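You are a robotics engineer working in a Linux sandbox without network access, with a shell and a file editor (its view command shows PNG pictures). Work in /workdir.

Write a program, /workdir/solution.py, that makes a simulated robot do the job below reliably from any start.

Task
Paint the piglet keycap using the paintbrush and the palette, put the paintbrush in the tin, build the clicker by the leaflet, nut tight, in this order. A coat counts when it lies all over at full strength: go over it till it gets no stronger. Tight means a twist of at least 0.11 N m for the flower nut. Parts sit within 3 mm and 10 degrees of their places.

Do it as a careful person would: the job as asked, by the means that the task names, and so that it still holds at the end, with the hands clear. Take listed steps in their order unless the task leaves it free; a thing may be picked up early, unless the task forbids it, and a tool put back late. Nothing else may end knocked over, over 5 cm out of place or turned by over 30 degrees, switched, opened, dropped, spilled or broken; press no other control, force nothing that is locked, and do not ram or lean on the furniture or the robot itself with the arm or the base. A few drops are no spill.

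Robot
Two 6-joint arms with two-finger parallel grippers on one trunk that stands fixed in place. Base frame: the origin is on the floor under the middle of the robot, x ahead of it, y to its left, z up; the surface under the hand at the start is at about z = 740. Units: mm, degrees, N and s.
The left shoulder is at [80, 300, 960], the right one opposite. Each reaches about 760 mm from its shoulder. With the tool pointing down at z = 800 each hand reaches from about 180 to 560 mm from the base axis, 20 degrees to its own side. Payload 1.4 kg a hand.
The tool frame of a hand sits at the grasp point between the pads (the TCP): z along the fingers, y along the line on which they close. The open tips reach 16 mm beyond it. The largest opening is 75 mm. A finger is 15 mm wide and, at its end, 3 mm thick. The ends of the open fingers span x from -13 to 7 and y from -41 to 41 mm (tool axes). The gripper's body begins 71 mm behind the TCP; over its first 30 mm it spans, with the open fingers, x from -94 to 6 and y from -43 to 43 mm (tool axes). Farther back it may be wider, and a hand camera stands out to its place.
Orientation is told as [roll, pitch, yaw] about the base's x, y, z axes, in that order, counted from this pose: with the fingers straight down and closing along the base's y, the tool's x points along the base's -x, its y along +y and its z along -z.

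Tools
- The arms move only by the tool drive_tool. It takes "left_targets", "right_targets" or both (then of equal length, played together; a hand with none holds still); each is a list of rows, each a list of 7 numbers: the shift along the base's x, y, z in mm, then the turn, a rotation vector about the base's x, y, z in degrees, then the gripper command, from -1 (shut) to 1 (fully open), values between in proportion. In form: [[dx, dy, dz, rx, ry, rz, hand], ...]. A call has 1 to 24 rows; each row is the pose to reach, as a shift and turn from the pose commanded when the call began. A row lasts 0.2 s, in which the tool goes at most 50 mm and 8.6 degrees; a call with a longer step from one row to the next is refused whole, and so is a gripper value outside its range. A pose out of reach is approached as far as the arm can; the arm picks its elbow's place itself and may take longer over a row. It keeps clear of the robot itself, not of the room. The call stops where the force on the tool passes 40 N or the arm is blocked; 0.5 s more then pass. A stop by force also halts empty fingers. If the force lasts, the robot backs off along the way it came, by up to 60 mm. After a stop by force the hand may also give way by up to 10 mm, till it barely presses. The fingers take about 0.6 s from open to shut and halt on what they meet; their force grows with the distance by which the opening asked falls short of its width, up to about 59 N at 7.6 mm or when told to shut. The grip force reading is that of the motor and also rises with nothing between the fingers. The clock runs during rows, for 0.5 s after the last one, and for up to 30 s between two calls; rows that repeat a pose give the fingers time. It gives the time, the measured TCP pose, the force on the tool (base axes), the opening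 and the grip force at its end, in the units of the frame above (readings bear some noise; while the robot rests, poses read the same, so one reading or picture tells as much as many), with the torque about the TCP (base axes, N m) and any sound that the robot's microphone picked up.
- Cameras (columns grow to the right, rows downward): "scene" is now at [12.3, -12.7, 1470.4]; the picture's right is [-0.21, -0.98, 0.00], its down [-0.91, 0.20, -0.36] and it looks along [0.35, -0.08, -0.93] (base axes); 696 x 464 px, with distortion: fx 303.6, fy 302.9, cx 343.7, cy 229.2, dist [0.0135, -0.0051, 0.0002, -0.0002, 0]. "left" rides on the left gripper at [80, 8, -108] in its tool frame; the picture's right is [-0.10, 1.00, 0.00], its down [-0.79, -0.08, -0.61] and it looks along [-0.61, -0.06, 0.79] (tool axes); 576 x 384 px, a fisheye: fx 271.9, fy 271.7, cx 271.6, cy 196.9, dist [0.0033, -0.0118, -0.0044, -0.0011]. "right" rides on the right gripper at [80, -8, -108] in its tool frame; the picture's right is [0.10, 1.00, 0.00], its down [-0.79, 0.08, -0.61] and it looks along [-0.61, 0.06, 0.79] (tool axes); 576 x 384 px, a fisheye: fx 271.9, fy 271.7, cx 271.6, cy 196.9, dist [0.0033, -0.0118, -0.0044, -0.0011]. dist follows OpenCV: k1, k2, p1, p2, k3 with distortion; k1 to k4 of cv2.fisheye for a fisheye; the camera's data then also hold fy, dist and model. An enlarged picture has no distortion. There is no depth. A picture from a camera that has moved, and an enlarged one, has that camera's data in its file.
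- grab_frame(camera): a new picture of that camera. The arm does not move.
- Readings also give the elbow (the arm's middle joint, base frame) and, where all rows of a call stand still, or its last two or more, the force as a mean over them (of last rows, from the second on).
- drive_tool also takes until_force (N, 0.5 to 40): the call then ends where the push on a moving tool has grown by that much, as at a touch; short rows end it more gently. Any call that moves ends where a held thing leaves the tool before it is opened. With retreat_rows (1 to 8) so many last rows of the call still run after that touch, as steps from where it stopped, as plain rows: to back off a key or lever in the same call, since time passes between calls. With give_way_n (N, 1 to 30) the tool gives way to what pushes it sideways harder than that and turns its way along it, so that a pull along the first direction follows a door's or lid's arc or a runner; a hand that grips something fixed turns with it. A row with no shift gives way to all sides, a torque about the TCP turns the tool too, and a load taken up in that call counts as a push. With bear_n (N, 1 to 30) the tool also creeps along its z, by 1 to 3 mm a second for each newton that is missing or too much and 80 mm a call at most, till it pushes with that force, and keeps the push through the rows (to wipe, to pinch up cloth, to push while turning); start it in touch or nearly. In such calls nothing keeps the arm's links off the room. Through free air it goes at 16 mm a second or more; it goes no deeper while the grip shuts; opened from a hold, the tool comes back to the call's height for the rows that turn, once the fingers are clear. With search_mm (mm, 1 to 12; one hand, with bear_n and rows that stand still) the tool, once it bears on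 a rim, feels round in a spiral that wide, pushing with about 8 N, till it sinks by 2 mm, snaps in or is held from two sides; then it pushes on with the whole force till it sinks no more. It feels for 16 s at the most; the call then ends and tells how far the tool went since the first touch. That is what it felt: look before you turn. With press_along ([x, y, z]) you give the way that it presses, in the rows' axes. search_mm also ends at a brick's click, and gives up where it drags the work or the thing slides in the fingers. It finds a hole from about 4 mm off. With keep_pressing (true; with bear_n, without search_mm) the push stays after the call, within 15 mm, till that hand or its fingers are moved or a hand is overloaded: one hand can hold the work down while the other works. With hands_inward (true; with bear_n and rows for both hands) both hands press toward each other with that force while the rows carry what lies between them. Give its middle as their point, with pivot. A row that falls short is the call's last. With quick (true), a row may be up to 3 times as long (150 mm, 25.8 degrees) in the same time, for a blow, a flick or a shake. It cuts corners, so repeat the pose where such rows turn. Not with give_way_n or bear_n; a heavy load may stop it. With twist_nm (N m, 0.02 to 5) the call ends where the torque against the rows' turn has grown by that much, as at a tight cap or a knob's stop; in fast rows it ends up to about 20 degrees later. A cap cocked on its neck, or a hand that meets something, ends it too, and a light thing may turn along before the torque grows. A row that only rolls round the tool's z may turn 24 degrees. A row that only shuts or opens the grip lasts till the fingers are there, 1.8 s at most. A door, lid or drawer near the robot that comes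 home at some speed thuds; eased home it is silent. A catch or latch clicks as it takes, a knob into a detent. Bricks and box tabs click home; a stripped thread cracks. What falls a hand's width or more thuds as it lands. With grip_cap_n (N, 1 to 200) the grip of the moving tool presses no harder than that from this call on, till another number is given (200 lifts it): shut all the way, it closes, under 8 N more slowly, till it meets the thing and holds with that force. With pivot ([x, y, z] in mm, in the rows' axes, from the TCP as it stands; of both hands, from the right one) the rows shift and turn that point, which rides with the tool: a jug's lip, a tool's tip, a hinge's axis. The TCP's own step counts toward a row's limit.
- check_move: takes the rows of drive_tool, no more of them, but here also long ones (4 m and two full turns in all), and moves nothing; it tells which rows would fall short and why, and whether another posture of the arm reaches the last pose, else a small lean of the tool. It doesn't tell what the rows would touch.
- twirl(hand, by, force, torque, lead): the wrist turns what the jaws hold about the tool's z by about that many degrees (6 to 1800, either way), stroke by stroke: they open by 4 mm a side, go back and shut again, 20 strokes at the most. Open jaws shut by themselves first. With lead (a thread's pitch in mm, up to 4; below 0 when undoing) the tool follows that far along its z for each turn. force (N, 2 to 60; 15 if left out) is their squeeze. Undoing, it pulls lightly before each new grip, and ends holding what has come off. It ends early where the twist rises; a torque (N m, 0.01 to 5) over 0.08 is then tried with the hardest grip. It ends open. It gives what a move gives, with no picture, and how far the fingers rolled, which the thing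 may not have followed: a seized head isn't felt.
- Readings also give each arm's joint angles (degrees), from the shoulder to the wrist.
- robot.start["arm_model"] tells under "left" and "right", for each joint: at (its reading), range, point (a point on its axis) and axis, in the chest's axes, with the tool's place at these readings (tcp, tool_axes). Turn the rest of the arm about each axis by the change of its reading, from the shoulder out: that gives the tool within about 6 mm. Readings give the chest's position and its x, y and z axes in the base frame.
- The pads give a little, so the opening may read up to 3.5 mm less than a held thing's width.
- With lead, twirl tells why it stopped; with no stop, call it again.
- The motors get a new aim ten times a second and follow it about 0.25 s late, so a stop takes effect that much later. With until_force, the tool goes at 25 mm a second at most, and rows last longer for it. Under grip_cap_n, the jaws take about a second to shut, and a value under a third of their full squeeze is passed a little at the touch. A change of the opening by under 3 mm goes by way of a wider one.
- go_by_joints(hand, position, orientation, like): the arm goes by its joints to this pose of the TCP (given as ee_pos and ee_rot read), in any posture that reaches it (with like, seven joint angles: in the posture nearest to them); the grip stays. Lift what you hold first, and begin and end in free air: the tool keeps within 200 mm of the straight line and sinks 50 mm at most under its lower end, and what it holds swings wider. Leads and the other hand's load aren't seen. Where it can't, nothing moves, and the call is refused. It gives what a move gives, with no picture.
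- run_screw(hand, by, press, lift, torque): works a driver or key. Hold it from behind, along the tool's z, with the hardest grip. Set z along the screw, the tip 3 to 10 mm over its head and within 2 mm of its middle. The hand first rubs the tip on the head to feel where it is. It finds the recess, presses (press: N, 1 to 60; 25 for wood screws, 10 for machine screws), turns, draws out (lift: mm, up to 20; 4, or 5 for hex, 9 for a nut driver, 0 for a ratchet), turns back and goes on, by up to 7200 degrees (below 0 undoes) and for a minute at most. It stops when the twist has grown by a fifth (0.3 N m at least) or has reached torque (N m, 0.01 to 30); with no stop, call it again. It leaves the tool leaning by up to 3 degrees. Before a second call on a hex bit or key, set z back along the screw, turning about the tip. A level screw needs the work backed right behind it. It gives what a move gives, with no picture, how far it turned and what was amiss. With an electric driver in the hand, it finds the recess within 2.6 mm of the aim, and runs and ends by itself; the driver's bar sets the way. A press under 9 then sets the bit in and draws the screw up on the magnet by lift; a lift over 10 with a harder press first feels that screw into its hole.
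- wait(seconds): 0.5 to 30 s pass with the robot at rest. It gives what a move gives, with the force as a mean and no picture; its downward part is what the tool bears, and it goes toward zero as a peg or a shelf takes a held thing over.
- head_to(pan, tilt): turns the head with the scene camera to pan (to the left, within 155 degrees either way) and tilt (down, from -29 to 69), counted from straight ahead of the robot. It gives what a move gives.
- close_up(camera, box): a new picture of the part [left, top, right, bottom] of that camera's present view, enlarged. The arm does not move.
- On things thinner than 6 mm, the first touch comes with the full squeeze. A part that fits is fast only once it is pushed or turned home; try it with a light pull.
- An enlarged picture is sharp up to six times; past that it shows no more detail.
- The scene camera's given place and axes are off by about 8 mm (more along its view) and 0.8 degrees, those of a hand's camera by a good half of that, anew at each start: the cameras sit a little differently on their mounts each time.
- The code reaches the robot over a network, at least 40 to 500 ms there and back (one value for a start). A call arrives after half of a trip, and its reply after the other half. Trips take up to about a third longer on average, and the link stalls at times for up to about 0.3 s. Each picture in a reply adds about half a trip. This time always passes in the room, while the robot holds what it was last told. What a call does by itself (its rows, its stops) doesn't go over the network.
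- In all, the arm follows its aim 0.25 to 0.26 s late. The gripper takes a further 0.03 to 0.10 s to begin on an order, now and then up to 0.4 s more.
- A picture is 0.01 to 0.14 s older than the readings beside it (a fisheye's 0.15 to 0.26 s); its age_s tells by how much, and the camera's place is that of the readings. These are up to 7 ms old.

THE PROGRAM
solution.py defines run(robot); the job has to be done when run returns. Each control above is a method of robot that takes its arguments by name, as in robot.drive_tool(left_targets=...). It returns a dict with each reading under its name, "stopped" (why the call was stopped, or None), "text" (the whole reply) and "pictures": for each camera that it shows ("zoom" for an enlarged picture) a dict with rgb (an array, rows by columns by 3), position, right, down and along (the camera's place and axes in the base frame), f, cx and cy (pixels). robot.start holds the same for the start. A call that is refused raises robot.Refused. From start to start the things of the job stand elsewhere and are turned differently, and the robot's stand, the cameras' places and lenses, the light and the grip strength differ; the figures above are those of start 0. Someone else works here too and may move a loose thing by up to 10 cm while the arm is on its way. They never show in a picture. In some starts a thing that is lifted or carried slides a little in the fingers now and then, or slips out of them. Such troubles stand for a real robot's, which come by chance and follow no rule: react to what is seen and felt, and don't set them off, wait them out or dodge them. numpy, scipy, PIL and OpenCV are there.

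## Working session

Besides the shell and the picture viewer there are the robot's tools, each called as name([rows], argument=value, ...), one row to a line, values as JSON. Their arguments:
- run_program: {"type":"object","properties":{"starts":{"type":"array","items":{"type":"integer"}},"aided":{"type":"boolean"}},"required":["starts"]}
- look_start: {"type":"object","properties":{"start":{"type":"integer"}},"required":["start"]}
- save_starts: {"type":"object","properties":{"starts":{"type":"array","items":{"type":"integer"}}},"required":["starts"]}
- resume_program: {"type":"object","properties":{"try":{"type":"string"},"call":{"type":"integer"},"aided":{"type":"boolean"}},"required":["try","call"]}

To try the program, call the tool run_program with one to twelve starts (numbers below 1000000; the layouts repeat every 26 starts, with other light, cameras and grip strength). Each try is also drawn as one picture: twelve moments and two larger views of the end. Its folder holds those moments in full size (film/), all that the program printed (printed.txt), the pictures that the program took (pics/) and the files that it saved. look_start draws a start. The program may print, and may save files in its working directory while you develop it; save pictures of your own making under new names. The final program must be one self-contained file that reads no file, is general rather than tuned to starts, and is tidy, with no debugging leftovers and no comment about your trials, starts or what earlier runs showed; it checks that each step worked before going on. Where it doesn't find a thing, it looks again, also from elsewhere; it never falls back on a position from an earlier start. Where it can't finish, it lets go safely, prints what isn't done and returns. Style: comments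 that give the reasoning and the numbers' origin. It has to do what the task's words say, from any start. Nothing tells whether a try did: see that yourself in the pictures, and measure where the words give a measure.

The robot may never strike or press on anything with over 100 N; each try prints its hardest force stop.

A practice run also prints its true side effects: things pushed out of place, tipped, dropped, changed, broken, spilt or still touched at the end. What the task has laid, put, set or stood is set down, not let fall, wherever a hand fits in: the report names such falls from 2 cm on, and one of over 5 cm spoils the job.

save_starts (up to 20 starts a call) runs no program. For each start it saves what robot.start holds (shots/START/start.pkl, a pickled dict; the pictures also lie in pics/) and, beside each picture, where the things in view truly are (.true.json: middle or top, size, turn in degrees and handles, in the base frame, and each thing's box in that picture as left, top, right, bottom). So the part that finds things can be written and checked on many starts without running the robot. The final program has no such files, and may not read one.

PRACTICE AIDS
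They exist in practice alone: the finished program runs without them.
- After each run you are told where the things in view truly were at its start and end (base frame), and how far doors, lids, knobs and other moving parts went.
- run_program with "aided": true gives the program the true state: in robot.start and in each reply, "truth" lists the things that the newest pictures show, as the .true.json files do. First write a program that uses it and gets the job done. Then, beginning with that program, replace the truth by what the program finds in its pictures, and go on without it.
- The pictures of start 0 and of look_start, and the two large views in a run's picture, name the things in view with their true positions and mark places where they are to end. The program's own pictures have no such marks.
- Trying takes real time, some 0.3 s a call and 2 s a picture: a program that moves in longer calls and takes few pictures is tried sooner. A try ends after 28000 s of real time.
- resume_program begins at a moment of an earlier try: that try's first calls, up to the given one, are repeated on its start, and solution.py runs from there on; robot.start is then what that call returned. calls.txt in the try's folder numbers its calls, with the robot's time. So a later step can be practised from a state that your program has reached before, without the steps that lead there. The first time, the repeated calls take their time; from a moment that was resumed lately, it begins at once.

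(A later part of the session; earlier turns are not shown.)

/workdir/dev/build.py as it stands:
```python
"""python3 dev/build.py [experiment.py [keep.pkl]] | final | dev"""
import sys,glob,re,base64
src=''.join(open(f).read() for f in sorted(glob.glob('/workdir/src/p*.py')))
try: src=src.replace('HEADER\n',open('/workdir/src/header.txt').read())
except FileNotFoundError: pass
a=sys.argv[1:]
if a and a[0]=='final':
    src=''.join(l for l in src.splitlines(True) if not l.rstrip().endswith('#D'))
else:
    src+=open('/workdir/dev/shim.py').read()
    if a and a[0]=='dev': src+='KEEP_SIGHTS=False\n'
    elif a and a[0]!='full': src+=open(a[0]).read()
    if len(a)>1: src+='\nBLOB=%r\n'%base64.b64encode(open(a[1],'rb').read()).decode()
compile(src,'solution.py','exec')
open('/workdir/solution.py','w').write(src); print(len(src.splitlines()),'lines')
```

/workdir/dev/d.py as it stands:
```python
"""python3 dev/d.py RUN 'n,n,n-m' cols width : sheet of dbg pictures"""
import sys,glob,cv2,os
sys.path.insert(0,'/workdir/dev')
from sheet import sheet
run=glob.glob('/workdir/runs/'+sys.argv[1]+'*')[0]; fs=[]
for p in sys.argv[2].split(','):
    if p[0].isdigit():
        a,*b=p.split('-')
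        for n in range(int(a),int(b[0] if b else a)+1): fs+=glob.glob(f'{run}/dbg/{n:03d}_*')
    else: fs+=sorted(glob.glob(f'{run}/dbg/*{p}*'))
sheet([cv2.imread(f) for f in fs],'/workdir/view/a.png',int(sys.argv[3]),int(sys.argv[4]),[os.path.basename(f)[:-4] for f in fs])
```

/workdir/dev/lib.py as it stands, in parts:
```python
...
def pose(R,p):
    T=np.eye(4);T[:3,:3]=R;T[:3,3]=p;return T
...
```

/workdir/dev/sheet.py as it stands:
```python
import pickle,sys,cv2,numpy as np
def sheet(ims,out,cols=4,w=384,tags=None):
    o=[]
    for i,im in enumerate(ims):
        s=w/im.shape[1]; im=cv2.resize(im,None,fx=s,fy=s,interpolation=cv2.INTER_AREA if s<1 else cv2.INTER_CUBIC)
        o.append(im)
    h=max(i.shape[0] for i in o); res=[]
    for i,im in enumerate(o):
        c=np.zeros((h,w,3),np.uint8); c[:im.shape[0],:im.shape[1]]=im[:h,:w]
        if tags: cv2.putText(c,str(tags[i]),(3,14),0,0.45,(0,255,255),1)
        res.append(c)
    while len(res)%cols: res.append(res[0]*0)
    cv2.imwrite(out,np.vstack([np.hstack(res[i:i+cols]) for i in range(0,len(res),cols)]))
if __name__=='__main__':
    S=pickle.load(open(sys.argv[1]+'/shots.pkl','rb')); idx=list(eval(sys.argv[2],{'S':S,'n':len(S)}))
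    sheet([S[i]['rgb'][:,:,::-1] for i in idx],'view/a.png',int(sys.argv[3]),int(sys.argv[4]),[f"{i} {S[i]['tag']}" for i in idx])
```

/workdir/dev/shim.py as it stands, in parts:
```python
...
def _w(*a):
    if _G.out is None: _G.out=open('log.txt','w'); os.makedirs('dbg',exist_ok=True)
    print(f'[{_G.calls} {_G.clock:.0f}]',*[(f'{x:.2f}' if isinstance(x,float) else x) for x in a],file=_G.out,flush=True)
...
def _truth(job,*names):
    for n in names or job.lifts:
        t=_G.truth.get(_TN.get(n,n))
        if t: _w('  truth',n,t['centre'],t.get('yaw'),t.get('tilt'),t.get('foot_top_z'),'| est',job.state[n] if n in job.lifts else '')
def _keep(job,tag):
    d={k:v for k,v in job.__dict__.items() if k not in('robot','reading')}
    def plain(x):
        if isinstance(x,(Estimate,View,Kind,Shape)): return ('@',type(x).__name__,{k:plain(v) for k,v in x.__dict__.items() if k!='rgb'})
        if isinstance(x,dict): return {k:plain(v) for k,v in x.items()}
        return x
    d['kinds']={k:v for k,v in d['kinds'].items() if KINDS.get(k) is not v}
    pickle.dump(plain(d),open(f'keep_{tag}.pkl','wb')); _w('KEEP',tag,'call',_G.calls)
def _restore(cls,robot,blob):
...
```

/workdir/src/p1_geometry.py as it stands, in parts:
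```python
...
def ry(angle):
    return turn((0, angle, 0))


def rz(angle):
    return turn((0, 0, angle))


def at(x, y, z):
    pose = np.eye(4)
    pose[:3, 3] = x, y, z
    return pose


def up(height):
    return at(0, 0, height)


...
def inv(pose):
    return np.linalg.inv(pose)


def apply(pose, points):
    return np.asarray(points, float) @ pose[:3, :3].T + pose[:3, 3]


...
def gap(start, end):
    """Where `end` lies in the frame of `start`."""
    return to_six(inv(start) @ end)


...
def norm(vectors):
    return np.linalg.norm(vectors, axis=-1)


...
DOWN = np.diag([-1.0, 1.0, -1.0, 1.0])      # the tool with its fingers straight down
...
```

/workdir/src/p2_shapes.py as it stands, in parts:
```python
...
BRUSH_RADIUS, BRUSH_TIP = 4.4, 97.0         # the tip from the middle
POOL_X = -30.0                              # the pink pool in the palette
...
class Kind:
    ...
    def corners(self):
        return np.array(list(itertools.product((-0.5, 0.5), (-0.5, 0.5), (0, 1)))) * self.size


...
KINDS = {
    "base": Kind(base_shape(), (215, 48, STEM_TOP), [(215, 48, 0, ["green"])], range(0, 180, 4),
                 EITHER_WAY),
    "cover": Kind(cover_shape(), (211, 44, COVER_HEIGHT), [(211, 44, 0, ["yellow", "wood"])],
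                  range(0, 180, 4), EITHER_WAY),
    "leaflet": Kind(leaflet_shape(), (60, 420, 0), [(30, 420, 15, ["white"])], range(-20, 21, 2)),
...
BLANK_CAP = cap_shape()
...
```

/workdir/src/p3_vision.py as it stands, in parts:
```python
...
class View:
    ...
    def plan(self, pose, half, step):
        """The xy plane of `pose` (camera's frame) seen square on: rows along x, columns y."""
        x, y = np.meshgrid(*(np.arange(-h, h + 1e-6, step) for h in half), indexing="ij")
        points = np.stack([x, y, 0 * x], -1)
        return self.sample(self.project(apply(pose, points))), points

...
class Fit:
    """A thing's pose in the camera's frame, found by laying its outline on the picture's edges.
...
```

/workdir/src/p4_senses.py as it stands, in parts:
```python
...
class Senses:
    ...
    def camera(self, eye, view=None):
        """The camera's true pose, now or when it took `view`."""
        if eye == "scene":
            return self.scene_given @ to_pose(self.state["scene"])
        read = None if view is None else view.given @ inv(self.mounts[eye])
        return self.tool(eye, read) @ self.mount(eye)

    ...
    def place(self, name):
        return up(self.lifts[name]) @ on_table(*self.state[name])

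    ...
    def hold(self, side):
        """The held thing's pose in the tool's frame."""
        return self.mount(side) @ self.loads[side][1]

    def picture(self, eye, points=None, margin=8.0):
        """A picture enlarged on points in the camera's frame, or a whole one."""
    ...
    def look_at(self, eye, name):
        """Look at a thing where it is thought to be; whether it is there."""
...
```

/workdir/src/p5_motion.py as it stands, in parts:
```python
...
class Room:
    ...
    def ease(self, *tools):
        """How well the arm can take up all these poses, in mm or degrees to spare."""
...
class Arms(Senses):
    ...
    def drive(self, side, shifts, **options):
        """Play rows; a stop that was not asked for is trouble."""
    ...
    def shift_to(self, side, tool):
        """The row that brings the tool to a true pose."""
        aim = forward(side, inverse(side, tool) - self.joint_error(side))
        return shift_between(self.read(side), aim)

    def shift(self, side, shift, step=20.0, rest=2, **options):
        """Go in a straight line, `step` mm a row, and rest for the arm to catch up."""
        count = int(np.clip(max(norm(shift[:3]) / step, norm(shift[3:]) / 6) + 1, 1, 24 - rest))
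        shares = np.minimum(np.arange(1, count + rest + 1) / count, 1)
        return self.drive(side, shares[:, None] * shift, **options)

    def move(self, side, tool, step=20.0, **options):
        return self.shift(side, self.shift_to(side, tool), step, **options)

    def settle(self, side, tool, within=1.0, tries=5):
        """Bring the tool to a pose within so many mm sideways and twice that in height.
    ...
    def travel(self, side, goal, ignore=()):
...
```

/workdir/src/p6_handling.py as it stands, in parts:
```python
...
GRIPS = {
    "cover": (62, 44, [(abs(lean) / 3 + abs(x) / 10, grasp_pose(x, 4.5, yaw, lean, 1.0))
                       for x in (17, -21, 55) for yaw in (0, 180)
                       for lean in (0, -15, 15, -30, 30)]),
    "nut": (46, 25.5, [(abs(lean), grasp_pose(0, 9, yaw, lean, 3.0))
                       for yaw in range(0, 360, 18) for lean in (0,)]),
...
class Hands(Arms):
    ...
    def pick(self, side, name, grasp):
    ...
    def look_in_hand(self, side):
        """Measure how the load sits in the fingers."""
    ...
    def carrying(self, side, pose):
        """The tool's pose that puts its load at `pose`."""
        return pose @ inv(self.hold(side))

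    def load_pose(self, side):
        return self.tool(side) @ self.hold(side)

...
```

```bash
cd /workdir && grep -v "   > \|route\|candidate\|see scene" runs/015*/log.txt | cut -c1-230
```

```text
[14 4] lost set()
[15 4] fingers left 0.88 [-0.52  0.6  13.24  0.12 -0.06 -0.09] #23
[18 16] see left base share 0.74 seen 0.84 chi 1 [-3.07  2.36 -2.46  0.03  0.61 -1.86] [0.38 0.22 0.79 0.53 0.4  0.14] #25
[19 16] see left cover share 0.90 seen 0.30 chi 7 [ 0.28 -1.5   0.09 -1.22 -0.06  0.08] [0.35 0.7  0.61 0.31 0.41 0.48] #26
[20 16] see left palette share 0.80 seen 1.00 chi 10 [-0.84 -0.88  2.55 -0.05 -0.43 -0.07] [0.23 0.11 0.34 0.23 0.18 0.12] #27
[23 22] see left base share 0.77 seen 0.80 chi 5 [-1.5   1.37 -2.74  0.8   0.7  -0.13] [0.26 0.39 0.41 0.52 0.33 0.31] #29
[24 22] see left palette share 0.87 seen 0.93 chi 16 [-1.22 -0.19  1.52  0.52  0.25 -0.02] [0.35 0.51 0.41 0.18 0.19 0.18] #30
[27 27] see left cover share 0.84 seen 1.00 chi 6 [ 1.94 -4.55  1.63 -0.49 -0.21 -0.16] [0.18 0.31 0.49 0.63 0.34 0.24] #32
[28 27] see left palette share 0.87 seen 0.97 chi 3 [ 0.61  0.73  1.65 -0.07  0.07 -0.2 ] [0.49 0.65 0.51 0.18 0.19 0.19] #33
[31 31] see left cover share 0.86 seen 1.00 chi 1 [-0.13 -0.32  0.57 -0.15  0.13  0.09] [0.23 0.13 0.34 0.66 0.19 0.11] #35
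[32 31] not there left base 0.48 145 [0.84 0.83 0.91 0.15 0.23 0.35] #36
[33 31] see left palette share 0.88 seen 0.68 chi 1 [ 0.59 -0.28  0.77  0.02 -0.   -0.07] [0.64 1.37 0.55 0.17 0.18 0.23] #37
[33 31] calibrated left [ 0.44 -0.62  1.01 -0.83 -0.02 -2.29] [-0.42  0.65 13.    0.16 -0.14  0.11] [-6.56  1.41  0.34 -0.15  0.77 -0.36] 
[34 37]   truth base [306.0, 28.0, 759.0] -169.00 0 [740.0, 778.0] | est [ 307.51   31.96 -168.96]
[34 37]   truth palette [410.0, -93.0, 745.0] -26.00 0 [740.0, 750.0] | est [411.93 -87.78 -25.92]
[34 37]   truth piglet [383.0, 106.0, 747.0] -23.00 0 [740.0, 754.0] | est [383.54 110.28 -22.91]
[35 37] fingers right 0.89 [-1.64  0.2  -6.44 -0.02  0.05  0.07] #38
[38 41] see right palette share 0.96 seen 1.00 chi 4 [ 4.78 -3.35 -2.52 -2.85 -0.75  0.93] [0.14 0.2  0.38 0.24 0.26 0.15] #40
[39 41] see right base share 0.75 seen 0.91 chi 11 [-0.21  0.5  -2.42 -0.07 -0.22 -0.11] [0.12 0.28 0.34 0.46 0.22 0.21] #41
[40 41] see right cover share 0.91 seen 0.72 chi 11 [-1.71 -0.09  0.5  -0.63  0.43  0.29] [1.65 1.09 0.99 0.33 0.21 0.19] #42
[43 45] see right palette share 0.82 seen 1.00 chi 1 [ 0.97 -1.04  0.26 -0.1   0.24 -0.14] [0.29 0.14 0.34 0.22 0.18 0.13] #44
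[46 50] see right base share 0.79 seen 0.86 chi 9 [-1.62  1.67 -4.14 -0.06 -0.05  0.06] [0.3  0.3  0.51 0.46 0.34 0.2 ] #46
[47 50] see right palette share 0.94 seen 1.00 chi 8 [ 0.55  0.09  2.13 -0.11  0.05  0.04] [0.31 0.17 0.41 0.24 0.2  0.13] #47
[48 50] see right cover share 0.87 seen 0.97 chi 16 [ 0.14  0.69 -1.2  -0.82  0.22  0.08] [0.93 1.1  0.78 0.28 0.23 0.28] #48
[51 54] see right base share 0.71 seen 0.91 chi 3 [ 0.34 -0.97 -0.84  0.46  0.34  0.09] [0.31 0.2  0.65 0.48 0.36 0.15] #50
[52 54] see right palette share 0.83 seen 0.46 chi 11 [ 0.25 -0.34  2.58 -0.03 -0.39  0.06] [0.3  0.12 0.36 0.27 0.2  0.12] #51
[53 54] see right cover share 0.90 seen 0.91 chi 6 [ 0.8  -0.51 -0.55 -0.59  0.13 -0.04] [0.41 0.84 0.77 0.29 0.27 0.28] #52
[53 54] calibrated right [ 0.31  1.31 -1.24  1.97 -2.18  0.55] [-0.98  0.41 -6.38  0.08 -0.2  -0.03] [-4.9   4.88 -1.53 -0.16  1.11  0.28] 
[54 60]   truth base [306.0, 28.0, 759.0] -169.00 0 [740.0, 778.0] | est [ 303.67   26.81 -169.57]
[54 60]   truth palette [410.0, -93.0, 745.0] -26.00 0 [740.0, 750.0] | est [406.66 -94.21 -26.66]
[54 60]   truth piglet [383.0, 106.0, 747.0] -23.00 0 [740.0, 754.0] | est [380.9  104.02 -23.64]
[54 60] KEEP cal call 54
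[54 60] grasp piglet -0.78 right
[59 70] see right piglet share 0.95 seen 1.00 chi 3 [ 1.46  0.7  -0.56 -0.33  0.32 -0.27] [0.11 0.12 0.31 0.33 0.24 0.16] #53
[61 72] see right piglet share 0.92 seen 1.00 chi 1 [-0.27  0.37  0.31 -0.24  0.05  0.09] [0.11 0.11 0.28 0.29 0.22 0.15] #54
[63 76] at grasp right piglet [ 0.28  0.24  0.23 -0.19 -0.16 -0.17] 
[65 78] in hand right piglet 0.94 134 [ 0.41  0.03  0.78  0.1  -0.2   0.16] [0.04 0.06 0.11 0.25 0.14 0.13] [   0.24   -0.03  -17.27   23.17   -0.18 -178.36] #55
[67 79] in hand right piglet 0.92 131 [ 0.05 -0.01  0.18  0.05 -0.03 -0.02] [0.04 0.06 0.11 0.25 0.14 0.13] [   0.14   -0.02  -17.11   23.13   -0.26 -178.39] #56
[67 79]   truth piglet [380.0, 100.0, 753.0] -23.00 2 [745.0, 761.0] | est 
[73 89] see right piglet share 0.95 seen 1.00 chi 7 [ 1.39  1.29 -1.36 -0.24  0.02 -0.01] [0.11 0.11 0.28 0.3  0.22 0.15] #57
[73 89]   truth piglet [382.0, 105.0, 747.0] -23.00 0 [740.0, 754.0] | est [379.24 102.76 -23.52]
[73 89] grasp nut 15.00 left
[79 102] see left nut share 0.89 seen 1.00 chi 3 [-1.49 -0.4   0.62 -0.54  0.26  0.24] [0.12 0.11 0.28 0.28 0.31 0.23] #58
[81 104] see left nut share 0.89 seen 1.00 chi 2 [-0.12 -0.32  0.41 -0.16  0.29  0.03] [0.12 0.11 0.27 0.26 0.26 0.23] #59
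[83 108] at grasp left nut [-0.2   0.05 -0.11 -0.09  0.1  -0.06] 
[85 110] in hand left nut 0.91 64 [ 0.71 -0.01 -0.47 -0.2   0.27  4.46] [0.08 0.05 0.09 0.28 0.19 0.25] [ -0.35  -0.01 -18.19  -0.2    0.27   4.46] #60
[87 112] in hand left nut 0.90 63 [ 0.04  0.   -0.09  0.08  0.05  0.1 ] [0.08 0.05 0.09 0.3  0.2  0.26] [ -0.31  -0.   -18.28  -0.12   0.32   4.55] #61
[87 112]   truth nut [340.0, 367.0, 760.0] -37.00 1 [753.0, 768.0] | est 
[93 121] see left nut share 0.89 seen 1.00 chi 1 [ 0.01 -0.87 -0.08 -0.27  0.16 -0.21] [0.12 0.11 0.27 0.27 0.29 0.22] #62
[93 121]   truth nut [344.0, 367.0, 747.0] -42.00 0 [740.0, 754.0] | est [343.04 364.29  30.05]
[93 121] grasp cover 12.65 left
[97 127] see left cover share 0.86 seen 0.96 chi 0 [-0.11 -0.11  0.2  -0.2  -0.09  0.25] [0.23 0.15 0.44 1.06 0.26 0.12] #63
[99 130] see left cover share 0.80 seen 0.95 chi 0 [ 0.1   0.06  0.16 -0.2  -0.06  0.04] [0.21 0.13 0.34 0.74 0.21 0.12] #64
[101 134] at grasp left cover [-0.23 -0.27 -0.32  0.09  0.02  0.15] 
[103 135] in hand left cover 0.83 223 [ 0.31 -0.04  0.1   0.57  0.07  0.19] [0.14 0.09 0.19 0.86 0.14 0.05] [ 20.32  -0.04 -15.69   0.57   0.07   0.19] #65
[105 137] in hand left cover 0.77 209 [ 0.03 -0.01 -0.06  0.17  0.    0.01] [0.14 0.1  0.2  0.86 0.15 0.06] [ 20.34  -0.06 -15.75   0.74   0.08   0.19] #66
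[105 137]   truth cover [469.0, 227.0, 754.0] -80.00 1 [748.0, 760.0] | est 
[111 146] see left cover share 0.87 seen 0.96 chi 1 [ 0.1   0.44 -0.41  0.07 -0.06  0.03] [0.2  0.14 0.37 0.79 0.23 0.12] #67
[111 146]   truth cover [472.0, 225.0, 744.0] -80.00 0 [740.0, 749.0] | est [471.04 222.15 -80.11]
[111 146] END real 119.36
```

```bash
cd /workdir && sed -n 50,58p runs/015*/calls.txt | cut -c1-150; cat > dev/xlib.py <<'EOF'
def tryit(f,*a):
    for i in range(3):
        try: return f(*a)
        except Trouble as e: _w('TROUBLE',e)
def brush_at(tip,az,inc): return at(*tip)@rz(az)@ry(inc)@at(-BRUSH_TIP,0,-BRUSH_RADIUS)
def snap(job,eye,pt,half,tag):
    v=job.picture(eye,apply(inv(job.camera(eye)),np.array(pt)+np.array([[0,0,0],[1,1,1.]])),half); job.log(tag,view=v); return v
def capplan(job,eye,tag,name='piglet'):
    g=inv(job.camera(eye))@job.place(name); v=job.picture(eye,apply(g,KINDS[name].corners()),10)
    f=Fit(v,BLANK_CAP,g,(4,4,2,1,1,8),4); im,_=v.plan(f.pose@up(13.5),(18,18),.1); job.log(tag,f.share,gap(g,f.pose),image=np.rot90(im)); job.log(tag+'v',view=v)
EOF
cat > dev/x3b.py <<'EOF'
def experiment(robot):
    job=_restore(Hands,robot,BLOB); S='right'
    job.pick(S,'brush',GRIPS['brush'][2][0][1],) 
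    job.shift(S,np.r_[0,0,25,0,0,0]); job.look_in_hand(S)
    _w('tip in tool',apply(job.hold(S),(BRUSH_TIP,0,BRUSH_RADIUS)))
    def best(tips,inc):
        room=job.room(S,None,('piglet','palette'),alone=True)
        e=[(room.ease(*[job.carrying(S,brush_at(t,az,inc)) for t in tips]),az) for az in range(0,360,10)]; _w(sorted(e)[-5:]); return max(e)[1]
    pool=apply(job.place('palette'),(POOL_X,0,0)); cap=job.place('piglet')[:3,3]
    az=best([pool+(0,0,5),pool+(0,0,40)],50)
    job.travel(S,job.carrying(S,brush_at(pool+(0,0,35),az,50))); job.look_at(S,'palette'); pool=apply(job.place('palette'),(POOL_X,0,0))
    job.settle(S,job.carrying(S,brush_at(pool+(0,0,20),az,50)),1.5)
    job.move(S,job.carrying(S,brush_at(pool+(0,0,4),az,50)),4); _w('tip',apply(job.load_pose(S),(BRUSH_TIP,0,BRUSH_RADIUS))); job.log('dip',view=job.picture(S))
    job.shift(S,np.r_[0,0,45,0,0,0]); job.log('dipped',view=job.picture(S,apply(job.loads[S][1],[(70,0,4),(100,0,4)])))
    az=best([cap+(0,0,12),cap+(0,0,40)],50)
    job.travel(S,job.carrying(S,brush_at(cap+(0,0,35),az,50))); _w(job.look_at(S,'piglet')); job.log('over',view=job.picture(S))
    job.travel('left',at(400,290,800)@rz(-90)@ry(-25)@DOWN); _w(job.look_at('left','piglet')); job.log('left',view=job.picture('left'))
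    job.az=az; _keep(job,'brush')
    snap(job,'left',cap+(0,0,20),40,'side')
EOF
cat dev/xlib.py dev/x3b.py > dev/x3.py; python3 dev/build.py dev/x3.py runs/015*/keep_cal.pkl
```

```text
50 53.9 s grab_frame
51 54.1 s grab_frame
52 54.4 s close_up
53 54.7 s close_up
54 59.7 s drive_tool
55 60.9 s drive_tool
56 66.1 s drive_tool
57 68.4 s drive_tool
58 69.6 s drive_tool
1399 lines
```

resume_program(try="015_start25", call=54, aided=true)

```text
start 25: the program ran to its end; ended at 101 s after 30 calls; force stops 0; side effects: ck brush is still touched; picture: runs/016_start25/film.png
truly, at the start (base frame, mm): paintbrush middle [385.0, -336.0, 762.0], turned 28.0 degrees; piglet keycap middle [383.0, 106.0, 747.0], turned -23.0 degrees; palette middle [410.0, -93.0, 745.0], turned -26.0 degrees; tin top [267.0, -255.0, 744.0], turned -94.0 degrees; clicker base middle [306.0, 28.0, 759.0], turned -169.0 degrees; clicker cover middle [473.0, 226.0, 744.0], turned -80.0 degrees; flower nut middle [343.0, 368.0, 747.0], turned -42.0 degrees; hen keycap middle [350.0, 240.0, 747.0], turned 10.0 degrees; cow keycap middle [361.0, 183.0, 747.0], turned -88.0 degrees; panda keycap middle [299.0, 140.0, 747.0], turned 128.0 degrees; brush rest middle [387.0, -340.0, 752.0], turned -62.0 degrees; tin middle [267.0, -255.0, 749.0], turned -94.0 degrees; first switch stem middle [383.0, 42.0, 774.0], slid to -0.0 (shut 0.0, open 3.0); second switch stem middle [345.0, 35.0, 774.0], slid to -0.0 (shut 0.0, open 3.0); third switch stem middle [308.0, 28.0, 774.0], slid to -0.0 (shut 0.0, open 3.0); fourth switch stem middle [271.0, 21.0, 774.0], slid to -0.0 (shut 0.0, open 3.0)
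truly, at the end (base frame, mm): paintbrush middle [373.0, 168.0, 853.0], turned -168.0 degrees; piglet keycap middle [383.0, 106.0, 747.0], turned -23.0 degrees; palette middle [410.0, -93.0, 745.0], turned -26.0 degrees; tin top [267.0, -255.0, 744.0], turned -94.0 degrees; clicker base middle [306.0, 28.0, 759.0], turned -169.0 degrees; clicker cover middle [473.0, 226.0, 744.0], turned -80.0 degrees; flower nut middle [343.0, 368.0, 747.0], turned -42.0 degrees; hen keycap middle [350.0, 240.0, 747.0], turned 10.0 degrees; cow keycap middle [361.0, 183.0, 747.0], turned -88.0 degrees; panda keycap middle [299.0, 140.0, 747.0], turned 128.0 degrees; first switch stem middle [383.0, 42.0, 774.0], slid to -0.0 (shut 0.0, open 3.0); second switch stem middle [345.0, 35.0, 774.0], slid to -0.0 (shut 0.0, open 3.0); third switch stem middle [308.0, 28.0, 774.0], slid to -0.0 (shut 0.0, open 3.0); fourth switch stem middle [271.0, 21.0, 774.0], slid to -0.0 (shut 0.0, open 3.0); leaflet middle [635.0, -25.0, 873.0], turned -90.0 degrees; tin middle [267.0, -255.0, 749.0], turned -94.0 degrees
truly, parts that move: first switch stem slides from 0 (shut) to 3 (open) mm: -0 at the start, -0 to -0 on the way, -0 at the end; second switch stem slides from 0 (shut) to 3 (open) mm: -0 at the start, -0 to -0 on the way, -0 at the end; third switch stem slides from 0 (shut) to 3 (open) mm: -0 at the start, -0 to -0 on the way, -0 at the end; fourth switch stem slides from 0 (shut) to 3 (open) mm: -0 at the start, -0 to -0 on the way, -0 at the end
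```

```bash
cd /workdir && ls runs | tail -2; grep -v "route\|candidate\|see scene" runs/016*/log.txt | cut -c1-230
```

```text
015_start25
016_start25
[1 61]    > drive r 2 [0.0, 0.0, 0.0, 0.0, 0.0, 0.0, -0.3]  => [295.0, -529.1, 929.9] [1.9, -1.9, -46.6] F [1.3, 0.4, -1.1] T [-0.02, -0.01, 0.0] w 27.60 0.10 
[2 64]    > drive r 9 [86.0, 200.1, -108.9, 25.1, 16.4, -16.0, -0.3]  => [380.2, -329.0, 822.7] [3.5, 27.8, -62.3] F [-0.8, -0.4, 1.0] T [0.03, 0.04, 0.04] w 27.60 0.00 
[3 65]    > drive r 3 [0.8, -0.0, -1.7, -0.1, 0.4, -0.2, -0.3]  => [380.6, -328.9, 821.8] [3.1, 27.9, -62.9] F [-2.8, 0.0, 0.4] T [-0.03, 0.06, 0.03] w 27.60 0.10 
[4 65] see right brush share 0.69 seen 1.00 chi 5 [ 0.95 -4.76 -0.57 -0.01  0.03 -0.28] [ 0.42  0.19  2.6  10.14  1.44  0.13] #1
[5 67]    > drive r 6 [-2.9, -2.6, -36.5, -0.0, 0.2, 0.6, -0.3]  => [379.1, -330.0, 785.7] [2.8, 28.2, -62.6] F [-1.3, 0.3, 1.0] T [0.04, 0.02, -0.05] w 27.60 0.00 
[6 67] see right brush share 0.62 seen 1.00 chi 1 [ 0.43 -0.41 -0.31  0.02 -0.01  0.25] [ 0.35  0.18  1.89 10.13  1.2   0.13] #2
[7 69]    > drive r 7 [-1.5, -2.0, -0.4, -0.1, -0.3, -0.1, -0.3]  => [378.4, -332.5, 785.8] [3.0, 28.0, -62.4] F [-0.2, 0.5, 1.1] T [0.03, 0.02, -0.08] w 27.60 0.10 
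[8 71]    > drive r 6 [-0.7, 0.5, -15.4, -0.0, -0.0, -0.2, -0.3]  => [377.9, -332.1, 770.1] [3.2, 27.8, -62.3] F [-0.3, 0.5, 1.1] T [0.03, 0.02, 0.02] w 27.60 0.00 
[8 71] at grasp right brush [-0.3   0.12  0.2  -0.06 -0.17 -0.28] 
[9 72]    > drive r 2 [0.0, 0.0, 0.0, 0.0, 0.0, 0.0, -1.0]  => [377.7, -331.8, 769.8] [3.1, 27.9, -62.4] F [-0.1, 1.3, 0.0] T [0.03, 0.0, -0.01] w 7.80 55.90 
[10 72] in hand right brush 0.95 63 [ 1.57  0.39  0.7  -0.07 -1.1  -0.03] [0.25 0.27 1.59 2.96 1.95 0.2 ] [ 10.22  -0.39  -4.46 -41.86  -0.12 175.06] #3
[11 74]    > drive r 5 [0.0, 0.0, 18.0, 0.0, 0.0, 0.0, -1.0]  => [376.1, -331.3, 782.6] [2.7, 28.3, -62.6] F [1.4, 0.1, -2.1] T [0.01, -0.05, -0.03] w 7.80 56.20 
[12 74] in hand right brush 0.83 55 [-0.02  0.06  0.03 -0.04 -0.3  -0.04] [0.25 0.27 1.6  2.96 1.98 0.19] [ 10.22  -0.45  -4.43 -41.4   -0.2  175.13] #4
[13 76]    > drive r 4 [0.0, 0.0, 25.0, 0.0, 0.0, 0.0, -1.0]  => [375.4, -331.3, 807.4] [2.5, 28.4, -62.7] F [0.7, 0.4, -1.6] T [-0.01, -0.03, 0.01] w 7.80 56.70 
[14 76] in hand right brush 0.86 57 [ 0.04 -0.1  -0.23 -0.09 -0.17  0.1 ] [0.25 0.27 1.61 2.96 1.97 0.2 ] [  10.29   -0.35   -4.65   41.12    0.3  -175.16] #5
[14 76] tip in tool [78.53 -0.43 43.88]
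[14 76] [(np.float64(53.621068376937814), 190), (np.float64(54.832737757930644), 200), (np.float64(54.888372114794805), 230), (np.float64(55.4472913499024), 210), (np.float64(55.46629126318295), 220)]
[15 81]    > drive r 20 [45.6, 289.1, 43.8, -13.1, -59.8, 93.7, -1.0]  => [420.2, -44.3, 850.9] [2.4, -25.5, 39.2] F [-2.6, -2.1, -0.8] T [0.04, -0.04, -0.08] w 7.80 55.50 
[16 81] see right palette share 0.87 seen 0.87 chi 2 [ 0.61 -0.98  1.31  0.01  0.02 -0.25] [0.11 0.13 0.29 0.23 0.22 0.14] #6
[17 83]    > drive r 7 [1.1, 4.3, -15.2, -0.1, -0.4, 0.2, -1.0]  => [423.7, -39.4, 842.3] [2.0, -26.3, 39.7] F [-0.7, -0.9, 0.1] T [0.0, 0.05, 0.04] w 7.80 55.80 
[18 85]    > drive r 7 [-2.4, -0.6, -6.6, -0.3, 0.4, -0.2, -1.0]  => [422.2, -39.8, 835.2] [2.0, -25.8, 39.7] F [-0.2, -1.0, 1.1] T [0.0, 0.02, 0.03] w 7.80 55.70 
[19 87]    > drive r 6 [-0.9, -0.1, -15.4, -0.0, 0.1, -0.2, -1.0]  => [421.6, -39.5, 824.2] [2.0, -25.9, 39.8] F [0.0, 0.6, 1.6] T [-0.04, 0.03, -0.02] w 7.80 55.70 
[19 87] tip [378.12 -82.   748.28]
[20 87] dip #7
[21 89]    > drive r 5 [0.0, 0.0, 45.0, 0.0, 0.0, 0.0, -1.0]  => [419.4, -41.2, 858.5] [2.1, -25.3, 39.8] F [-0.7, -0.4, -0.8] T [0.06, -0.02, 0.04] w 7.80 55.60 
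[22 89] dipped #8
[22 89] [(np.float64(0.36683433353918815), 250), (np.float64(0.6568179109611876), 260), (np.float64(0.7489556299142066), 290), (np.float64(0.8695331940281932), 270), (np.float64(0.9241285046230914), 280)]
[23 94]    > drive r 18 [-48.9, 204.9, -6.6, 0.5, -2.3, 59.4, -1.0]  => [372.4, 164.5, 858.5] [-0.7, -26.9, 99.7] F [-5.0, -4.7, -1.0] T [-0.01, -0.04, 0.0] w 7.80 56.00 
[24 94] see right piglet share 0.85 seen 0.84 chi 7 [ 3.44 -1.66 -1.68  0.08  0.1  -0.28] [0.11 0.12 0.3  0.25 0.24 0.17] #9
[24 94] True
[25 94] over #10
[26 100]    > drive l 22 [105.3, -232.2, -129.1, -12.0, -29.7, -130.7, 0.8]  => [399.1, 297.5, 802.3] [-1.1, -25.0, -86.4] F [-0.3, -0.2, 2.0] T [-0.01, 0.06, -0.01] w 69.00 0.00 
[27 100]    > drive l 1 [0.0, 0.0, 0.0, 0.0, 0.0, 0.0, 0.8]  => [399.0, 297.6, 802.4] [-1.1, -25.0, -86.4] F [0.8, 0.5, 0.0] T [-0.02, 0.0, 0.02] w 69.00 0.00 
[28 100] not there left piglet 0.56 109 [1.52 1.23 0.96 0.19 0.27 0.45] #11
[28 100] False
[29 100] left #12
[29 100] KEEP brush call 29
[30 100] side #13
[30 100] END real 38.07
```

```bash
cd /workdir && python3 dev/d.py 016 1,3,7-13 3 520
```

```text
(no output)
```

View /workdir/view/a.png

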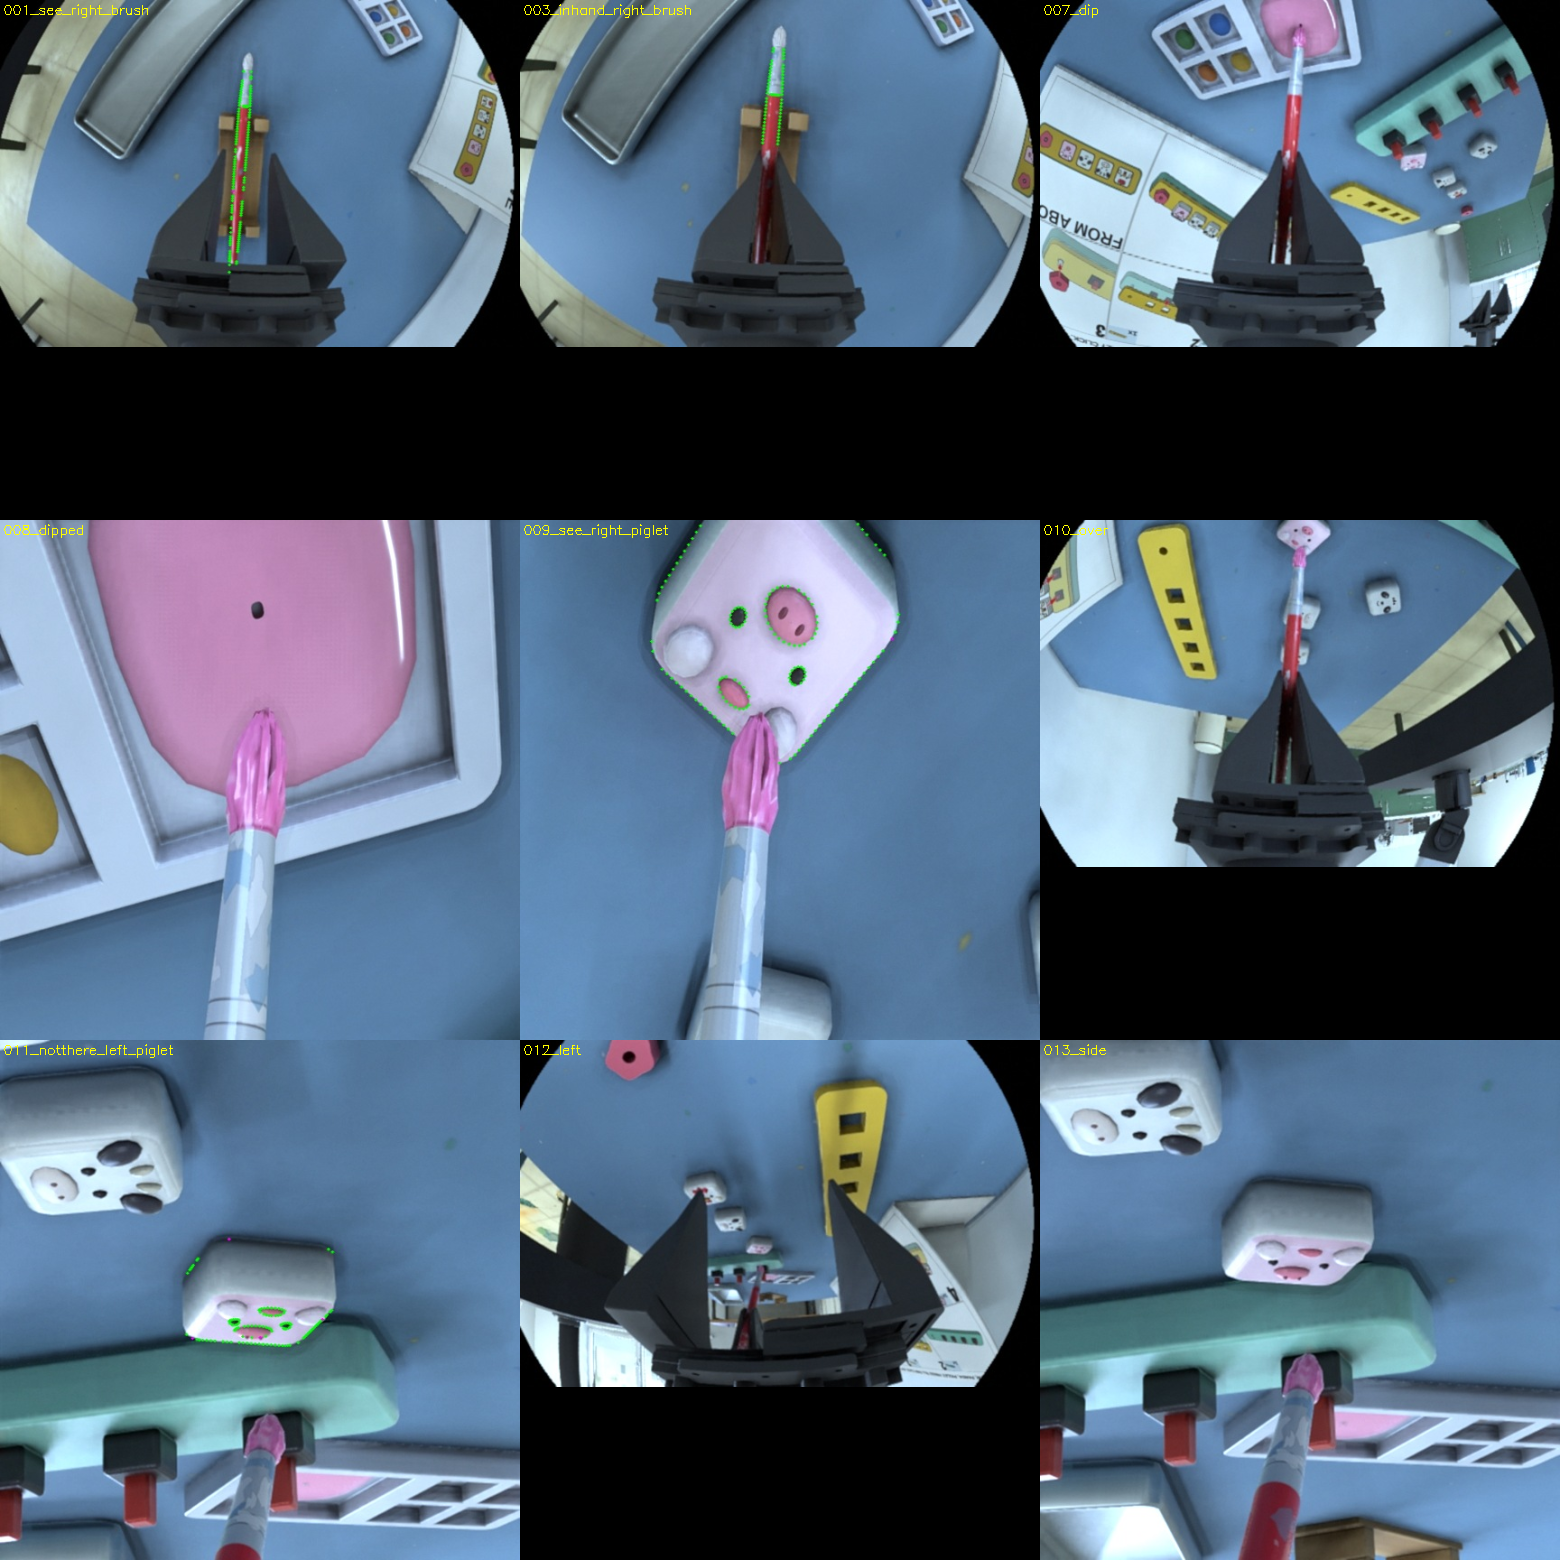

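```bash
cd /workdir && tail -3 runs/016*/calls.txt; cat > dev/x4b.py <<'EOF'
def tip(job,S='right'): return apply(job.load_pose(S),(BRUSH_TIP,0,BRUSH_RADIUS))
def experiment(robot):
    job=_restore(Hands,robot,BLOB); S='right'; az=job.az
    P=job.place('piglet'); spot=apply(P,(7,-7,13.5))
    job.settle(S,job.carrying(S,brush_at(spot+(0,0,12),az,50)),1.0); job.look_at(S,'piglet'); P=job.place('piglet'); spot=apply(P,(7,-7,13.5))
    job.move(S,job.carrying(S,brush_at(spot+(0,0,5),az,50)),2)
    for k in range(7):
        _w('TIP',apply(inv(P),tip(job))-(0,0,13.5)); snap(job,'left',P[:3,3]+(0,0,18),22,'L'); snap(job,'right',P[:3,3]+(0,0,14),20,'R')
        job.shift(S,np.r_[0,0,-2,0,0,0],1.1)
    job.shift(S,np.r_[0,0,30,0,0,0]);  snap(job,'left',P[:3,3]+(0,0,18),22,'L'); snap(job,'right',P[:3,3]+(0,0,14),20,'R'); _truth(job,'piglet')
EOF
cat dev/xlib.py dev/x4b.py > dev/x4.py; python3 dev/build.py dev/x4.py runs/016*/keep_brush.pkl
```

```text
82 100.7 s close_up
83 100.9 s grab_frame
84 101.1 s close_up
1390 lines
```

resume_program(try="016_start25", call=81, aided=true)

```text
start 25: the program ran to its end; ended at 126 s after 30 calls; force stops 0; side effects: ck brush is still touched; picture: runs/017_start25/film.png
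truly, at the start (base frame, mm): paintbrush middle [385.0, -336.0, 762.0], turned 28.0 degrees; piglet keycap middle [383.0, 106.0, 747.0], turned -23.0 degrees; palette middle [410.0, -93.0, 745.0], turned -26.0 degrees; tin top [267.0, -255.0, 744.0], turned -94.0 degrees; clicker base middle [306.0, 28.0, 759.0], turned -169.0 degrees; clicker cover middle [473.0, 226.0, 744.0], turned -80.0 degrees; flower nut middle [343.0, 368.0, 747.0], turned -42.0 degrees; hen keycap middle [350.0, 240.0, 747.0], turned 10.0 degrees; cow keycap middle [361.0, 183.0, 747.0], turned -88.0 degrees; panda keycap middle [299.0, 140.0, 747.0], turned 128.0 degrees; brush rest middle [387.0, -340.0, 752.0], turned -62.0 degrees; tin middle [267.0, -255.0, 749.0], turned -94.0 degrees; first switch stem middle [383.0, 42.0, 774.0], slid to -0.0 (shut 0.0, open 3.0); second switch stem middle [345.0, 35.0, 774.0], slid to -0.0 (shut 0.0, open 3.0); third switch stem middle [308.0, 28.0, 774.0], slid to -0.0 (shut 0.0, open 3.0); fourth switch stem middle [271.0, 21.0, 774.0], slid to -0.0 (shut 0.0, open 3.0)
truly, at the end (base frame, mm): paintbrush middle [373.0, 160.0, 850.0], turned -167.0 degrees; piglet keycap middle [383.0, 106.0, 747.0], turned -23.0 degrees; palette middle [410.0, -93.0, 745.0], turned -26.0 degrees; clicker base middle [306.0, 28.0, 759.0], turned -169.0 degrees; clicker cover middle [473.0, 226.0, 744.0], turned -80.0 degrees; flower nut middle [343.0, 368.0, 747.0], turned -42.0 degrees; hen keycap middle [350.0, 240.0, 747.0], turned 10.0 degrees; cow keycap middle [361.0, 183.0, 747.0], turned -88.0 degrees; panda keycap middle [299.0, 140.0, 747.0], turned 128.0 degrees; first switch stem middle [383.0, 42.0, 774.0], slid to -0.0 (shut 0.0, open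 3.0); second switch stem middle [345.0, 35.0, 774.0], slid to -0.0 (shut 0.0, open 3.0); third switch stem middle [308.0, 28.0, 774.0], slid to -0.0 (shut 0.0, open 3.0); fourth switch stem middle [271.0, 21.0, 774.0], slid to -0.0 (shut 0.0, open 3.0); leaflet middle [635.0, -25.0, 873.0], turned -90.0 degrees; tin middle [267.0, -255.0, 749.0], turned -94.0 degrees
truly, parts that move: first switch stem slides from 0 (shut) to 3 (open) mm: -0 at the start, -0 to -0 on the way, -0 at the end; second switch stem slides from 0 (shut) to 3 (open) mm: -0 at the start, -0 to -0 on the way, -0 at the end; third switch stem slides from 0 (shut) to 3 (open) mm: -0 at the start, -0 to -0 on the way, -0 at the end; fourth switch stem slides from 0 (shut) to 3 (open) mm: -0 at the start, -0 to -0 on the way, -0 at the end
```

```bash
cd /workdir && grep -v "route\|candidate\| [LR] #" runs/017*/log.txt | cut -c1-200; python3 dev/d.py 017 _L,_R 8 240
```

```text
[1 103]    > drive r 7 [-0.1, -8.2, -13.5, -0.4, 0.6, 0.8, -1.0]  => [370.0, 156.9, 842.1] [0.6, -26.3, 100.3] F [2.9, 3.2, -0.3] T [-0.02, 0.04, -0.03] w 7.80 55.80 
[2 105]    > drive r 7 [2.0, -0.5, 3.3, 0.5, -0.6, -0.4, -1.0]  => [371.3, 155.4, 841.7] [0.2, -26.4, 100.1] F [1.6, 2.3, -0.1] T [-0.02, 0.0, -0.02] w 7.80 56.30 
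[3 107]    > drive r 7 [0.7, 1.0, 3.7, 0.3, -0.2, -0.0, -1.0]  => [373.5, 157.5, 849.6] [-0.5, -27.2, 100.4] F [1.2, 1.4, 0.5] T [-0.02, 0.03, -0.03] w 7.80 55.90 
[4 109]    > drive r 7 [-1.5, -1.1, -4.2, -0.6, 0.2, -0.0, -1.0]  => [372.0, 155.8, 844.9] [-0.1, -26.6, 100.3] F [1.6, 1.8, 0.1] T [-0.06, 0.02, 0.01] w 7.80 55.30 
[5 109] see right piglet share 0.68 seen 0.93 chi 3 [-0.96  0.4  -0.47 -0.17  0.03  0.16] [0.11 0.12 0.28 0.26 0.23 0.17] #1
[6 111]    > drive r 6 [0.7, -0.2, -6.2, 0.1, -0.1, -0.2, -1.0]  => [372.0, 155.5, 838.3] [0.0, -26.6, 99.9] F [1.4, 1.7, 1.2] T [-0.07, 0.0, 0.04] w 7.80 55.70 
[6 111] TIP [ 6.11 -7.65  4.65]
[9 113]    > drive r 4 [0.0, 0.0, -2.0, 0.0, 0.0, 0.0, -1.0]  => [372.0, 155.6, 838.2] [0.0, -26.6, 99.9] F [1.5, 2.9, 1.0] T [-0.12, 0.03, 0.05] w 7.80 56.10 
[9 113] TIP [ 6.07 -7.56  4.55]
[12 115]    > drive r 4 [0.0, 0.0, -2.0, 0.0, 0.0, 0.0, -1.0]  => [372.0, 155.5, 838.1] [-0.1, -26.7, 99.9] F [1.3, 2.1, 1.7] T [-0.15, 0.0, 0.01] w 7.80 56.50 
[12 115] TIP [ 6.1  -7.5   4.35]
[15 117]    > drive r 4 [0.0, 0.0, -2.0, 0.0, 0.0, 0.0, -1.0]  => [372.0, 155.5, 838.0] [-0.2, -26.7, 99.9] F [1.5, 1.8, 2.6] T [-0.13, 0.03, -0.01] w 7.80 55.90 
[15 117] TIP [ 6.17 -7.45  4.25]
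[18 118]    > drive r 4 [0.0, 0.0, -2.0, 0.0, 0.0, 0.0, -1.0]  => [372.2, 155.4, 837.9] [-0.2, -26.8, 99.9] F [2.1, 1.9, 2.6] T [-0.21, 0.09, 0.03] w 7.80 56.00 
[18 118] TIP [ 6.31 -7.35  4.04]
[21 120]    > drive r 4 [0.0, 0.0, -2.0, 0.0, 0.0, 0.0, -1.0]  => [372.2, 155.2, 837.8] [-0.4, -26.9, 99.9] F [1.2, 2.6, 3.2] T [-0.26, 0.05, 0.01] w 7.80 56.30 
[21 120] TIP [ 6.45 -7.33  3.83]
[24 122]    > drive r 4 [0.0, 0.0, -2.0, 0.0, 0.0, 0.0, -1.0]  => [372.3, 155.3, 837.7] [-0.4, -26.9, 99.9] F [1.5, 2.5, 4.8] T [-0.29, 0.04, 0.04] w 7.80 56.30 
[24 122] TIP [ 6.5  -7.21  3.73]
[27 124]    > drive r 4 [0.0, 0.0, -2.0, 0.0, 0.0, 0.0, -1.0]  => [372.3, 155.8, 837.5] [-0.4, -26.9, 99.8] F [1.5, 2.2, 5.6] T [-0.33, 0.02, -0.02] w 7.80 56.10 
[28 125]    > drive r 4 [0.0, 0.0, 30.0, 0.0, 0.0, 0.0, -1.0]  => [373.3, 156.2, 855.7] [-0.3, -26.8, 99.7] F [-1.9, -2.4, -0.4] T [0.06, 0.01, -0.02] w 7.80 55.70 
[30 125]   truth piglet [383.0, 106.0, 747.0] -23.00 0 [740.0, 754.0] | est [379.83 101.49 -23.98]
[30 125] END real 31.30
```

View /workdir/view/a.png

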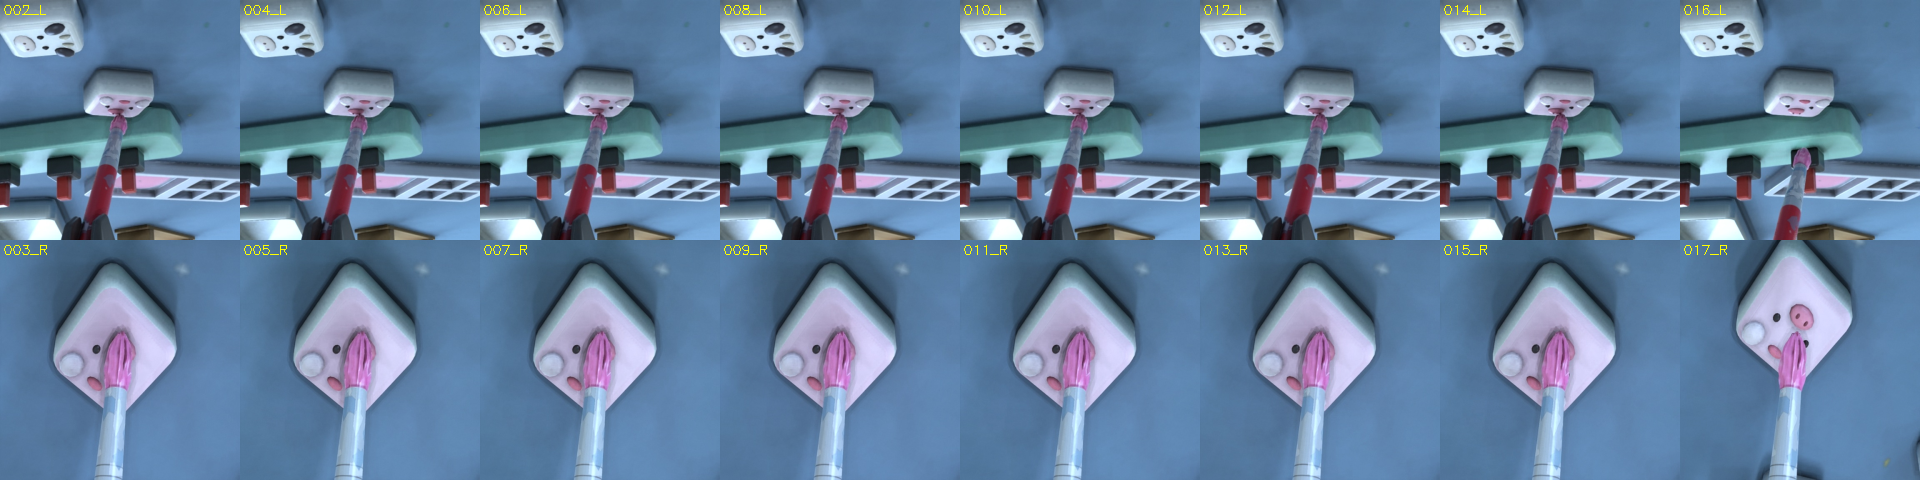

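```bash
cd /workdir && cat > dev/x4b.py <<'EOF'
def tip(job,S='right'): return apply(job.load_pose(S),(BRUSH_TIP,0,BRUSH_RADIUS))
def experiment(robot):
    job=_restore(Hands,robot,BLOB); S='right'; az=job.az
    def stroke(pts,depth):
        P=job.place('piglet'); pts=[apply(P,(x,y,17.0)) for x,y in pts]
        job.settle(S,job.carrying(S,brush_at(pts[0]+(0,0,8),az,50)),1.5,3)
        d0=job.shift_to(S,job.carrying(S,brush_at(pts[0]-(0,0,depth),az,50)))
        rows=[d0*k for k in (.3,.6,.8,1,1)]
        for a,b in zip(pts,pts[1:]):
            n=int(norm(b-a)/4)+1
            rows+=[d0+np.r_[a+(b-a)*(i+1)/n-pts[0],0,0,0] for i in range(n)]
        job.drive(S,rows+[rows[-1]]); _w('TIP',apply(inv(P),tip(job))-(0,0,13.5)); 
        job.shift(S,np.r_[0,0,22,0,0,0]+np.r_[apply(rz(az),(-14,0,0)),0,0,0]); _w(job.look_at(S,'piglet')); capplan(job,S,'P'); _truth(job,'piglet')
    stroke([(-8,-9),(8,-9)],2)
    stroke([(8,-9),(-8,-9)],4)
    stroke([(-8,8),(-8,-9)],4)
    stroke([(8,-9),(8,8)],7)
EOF
cat dev/xlib.py dev/x4b.py > dev/x4.py; python3 dev/build.py dev/x4.py runs/016*/keep_brush.pkl
```

```text
1397 lines
```

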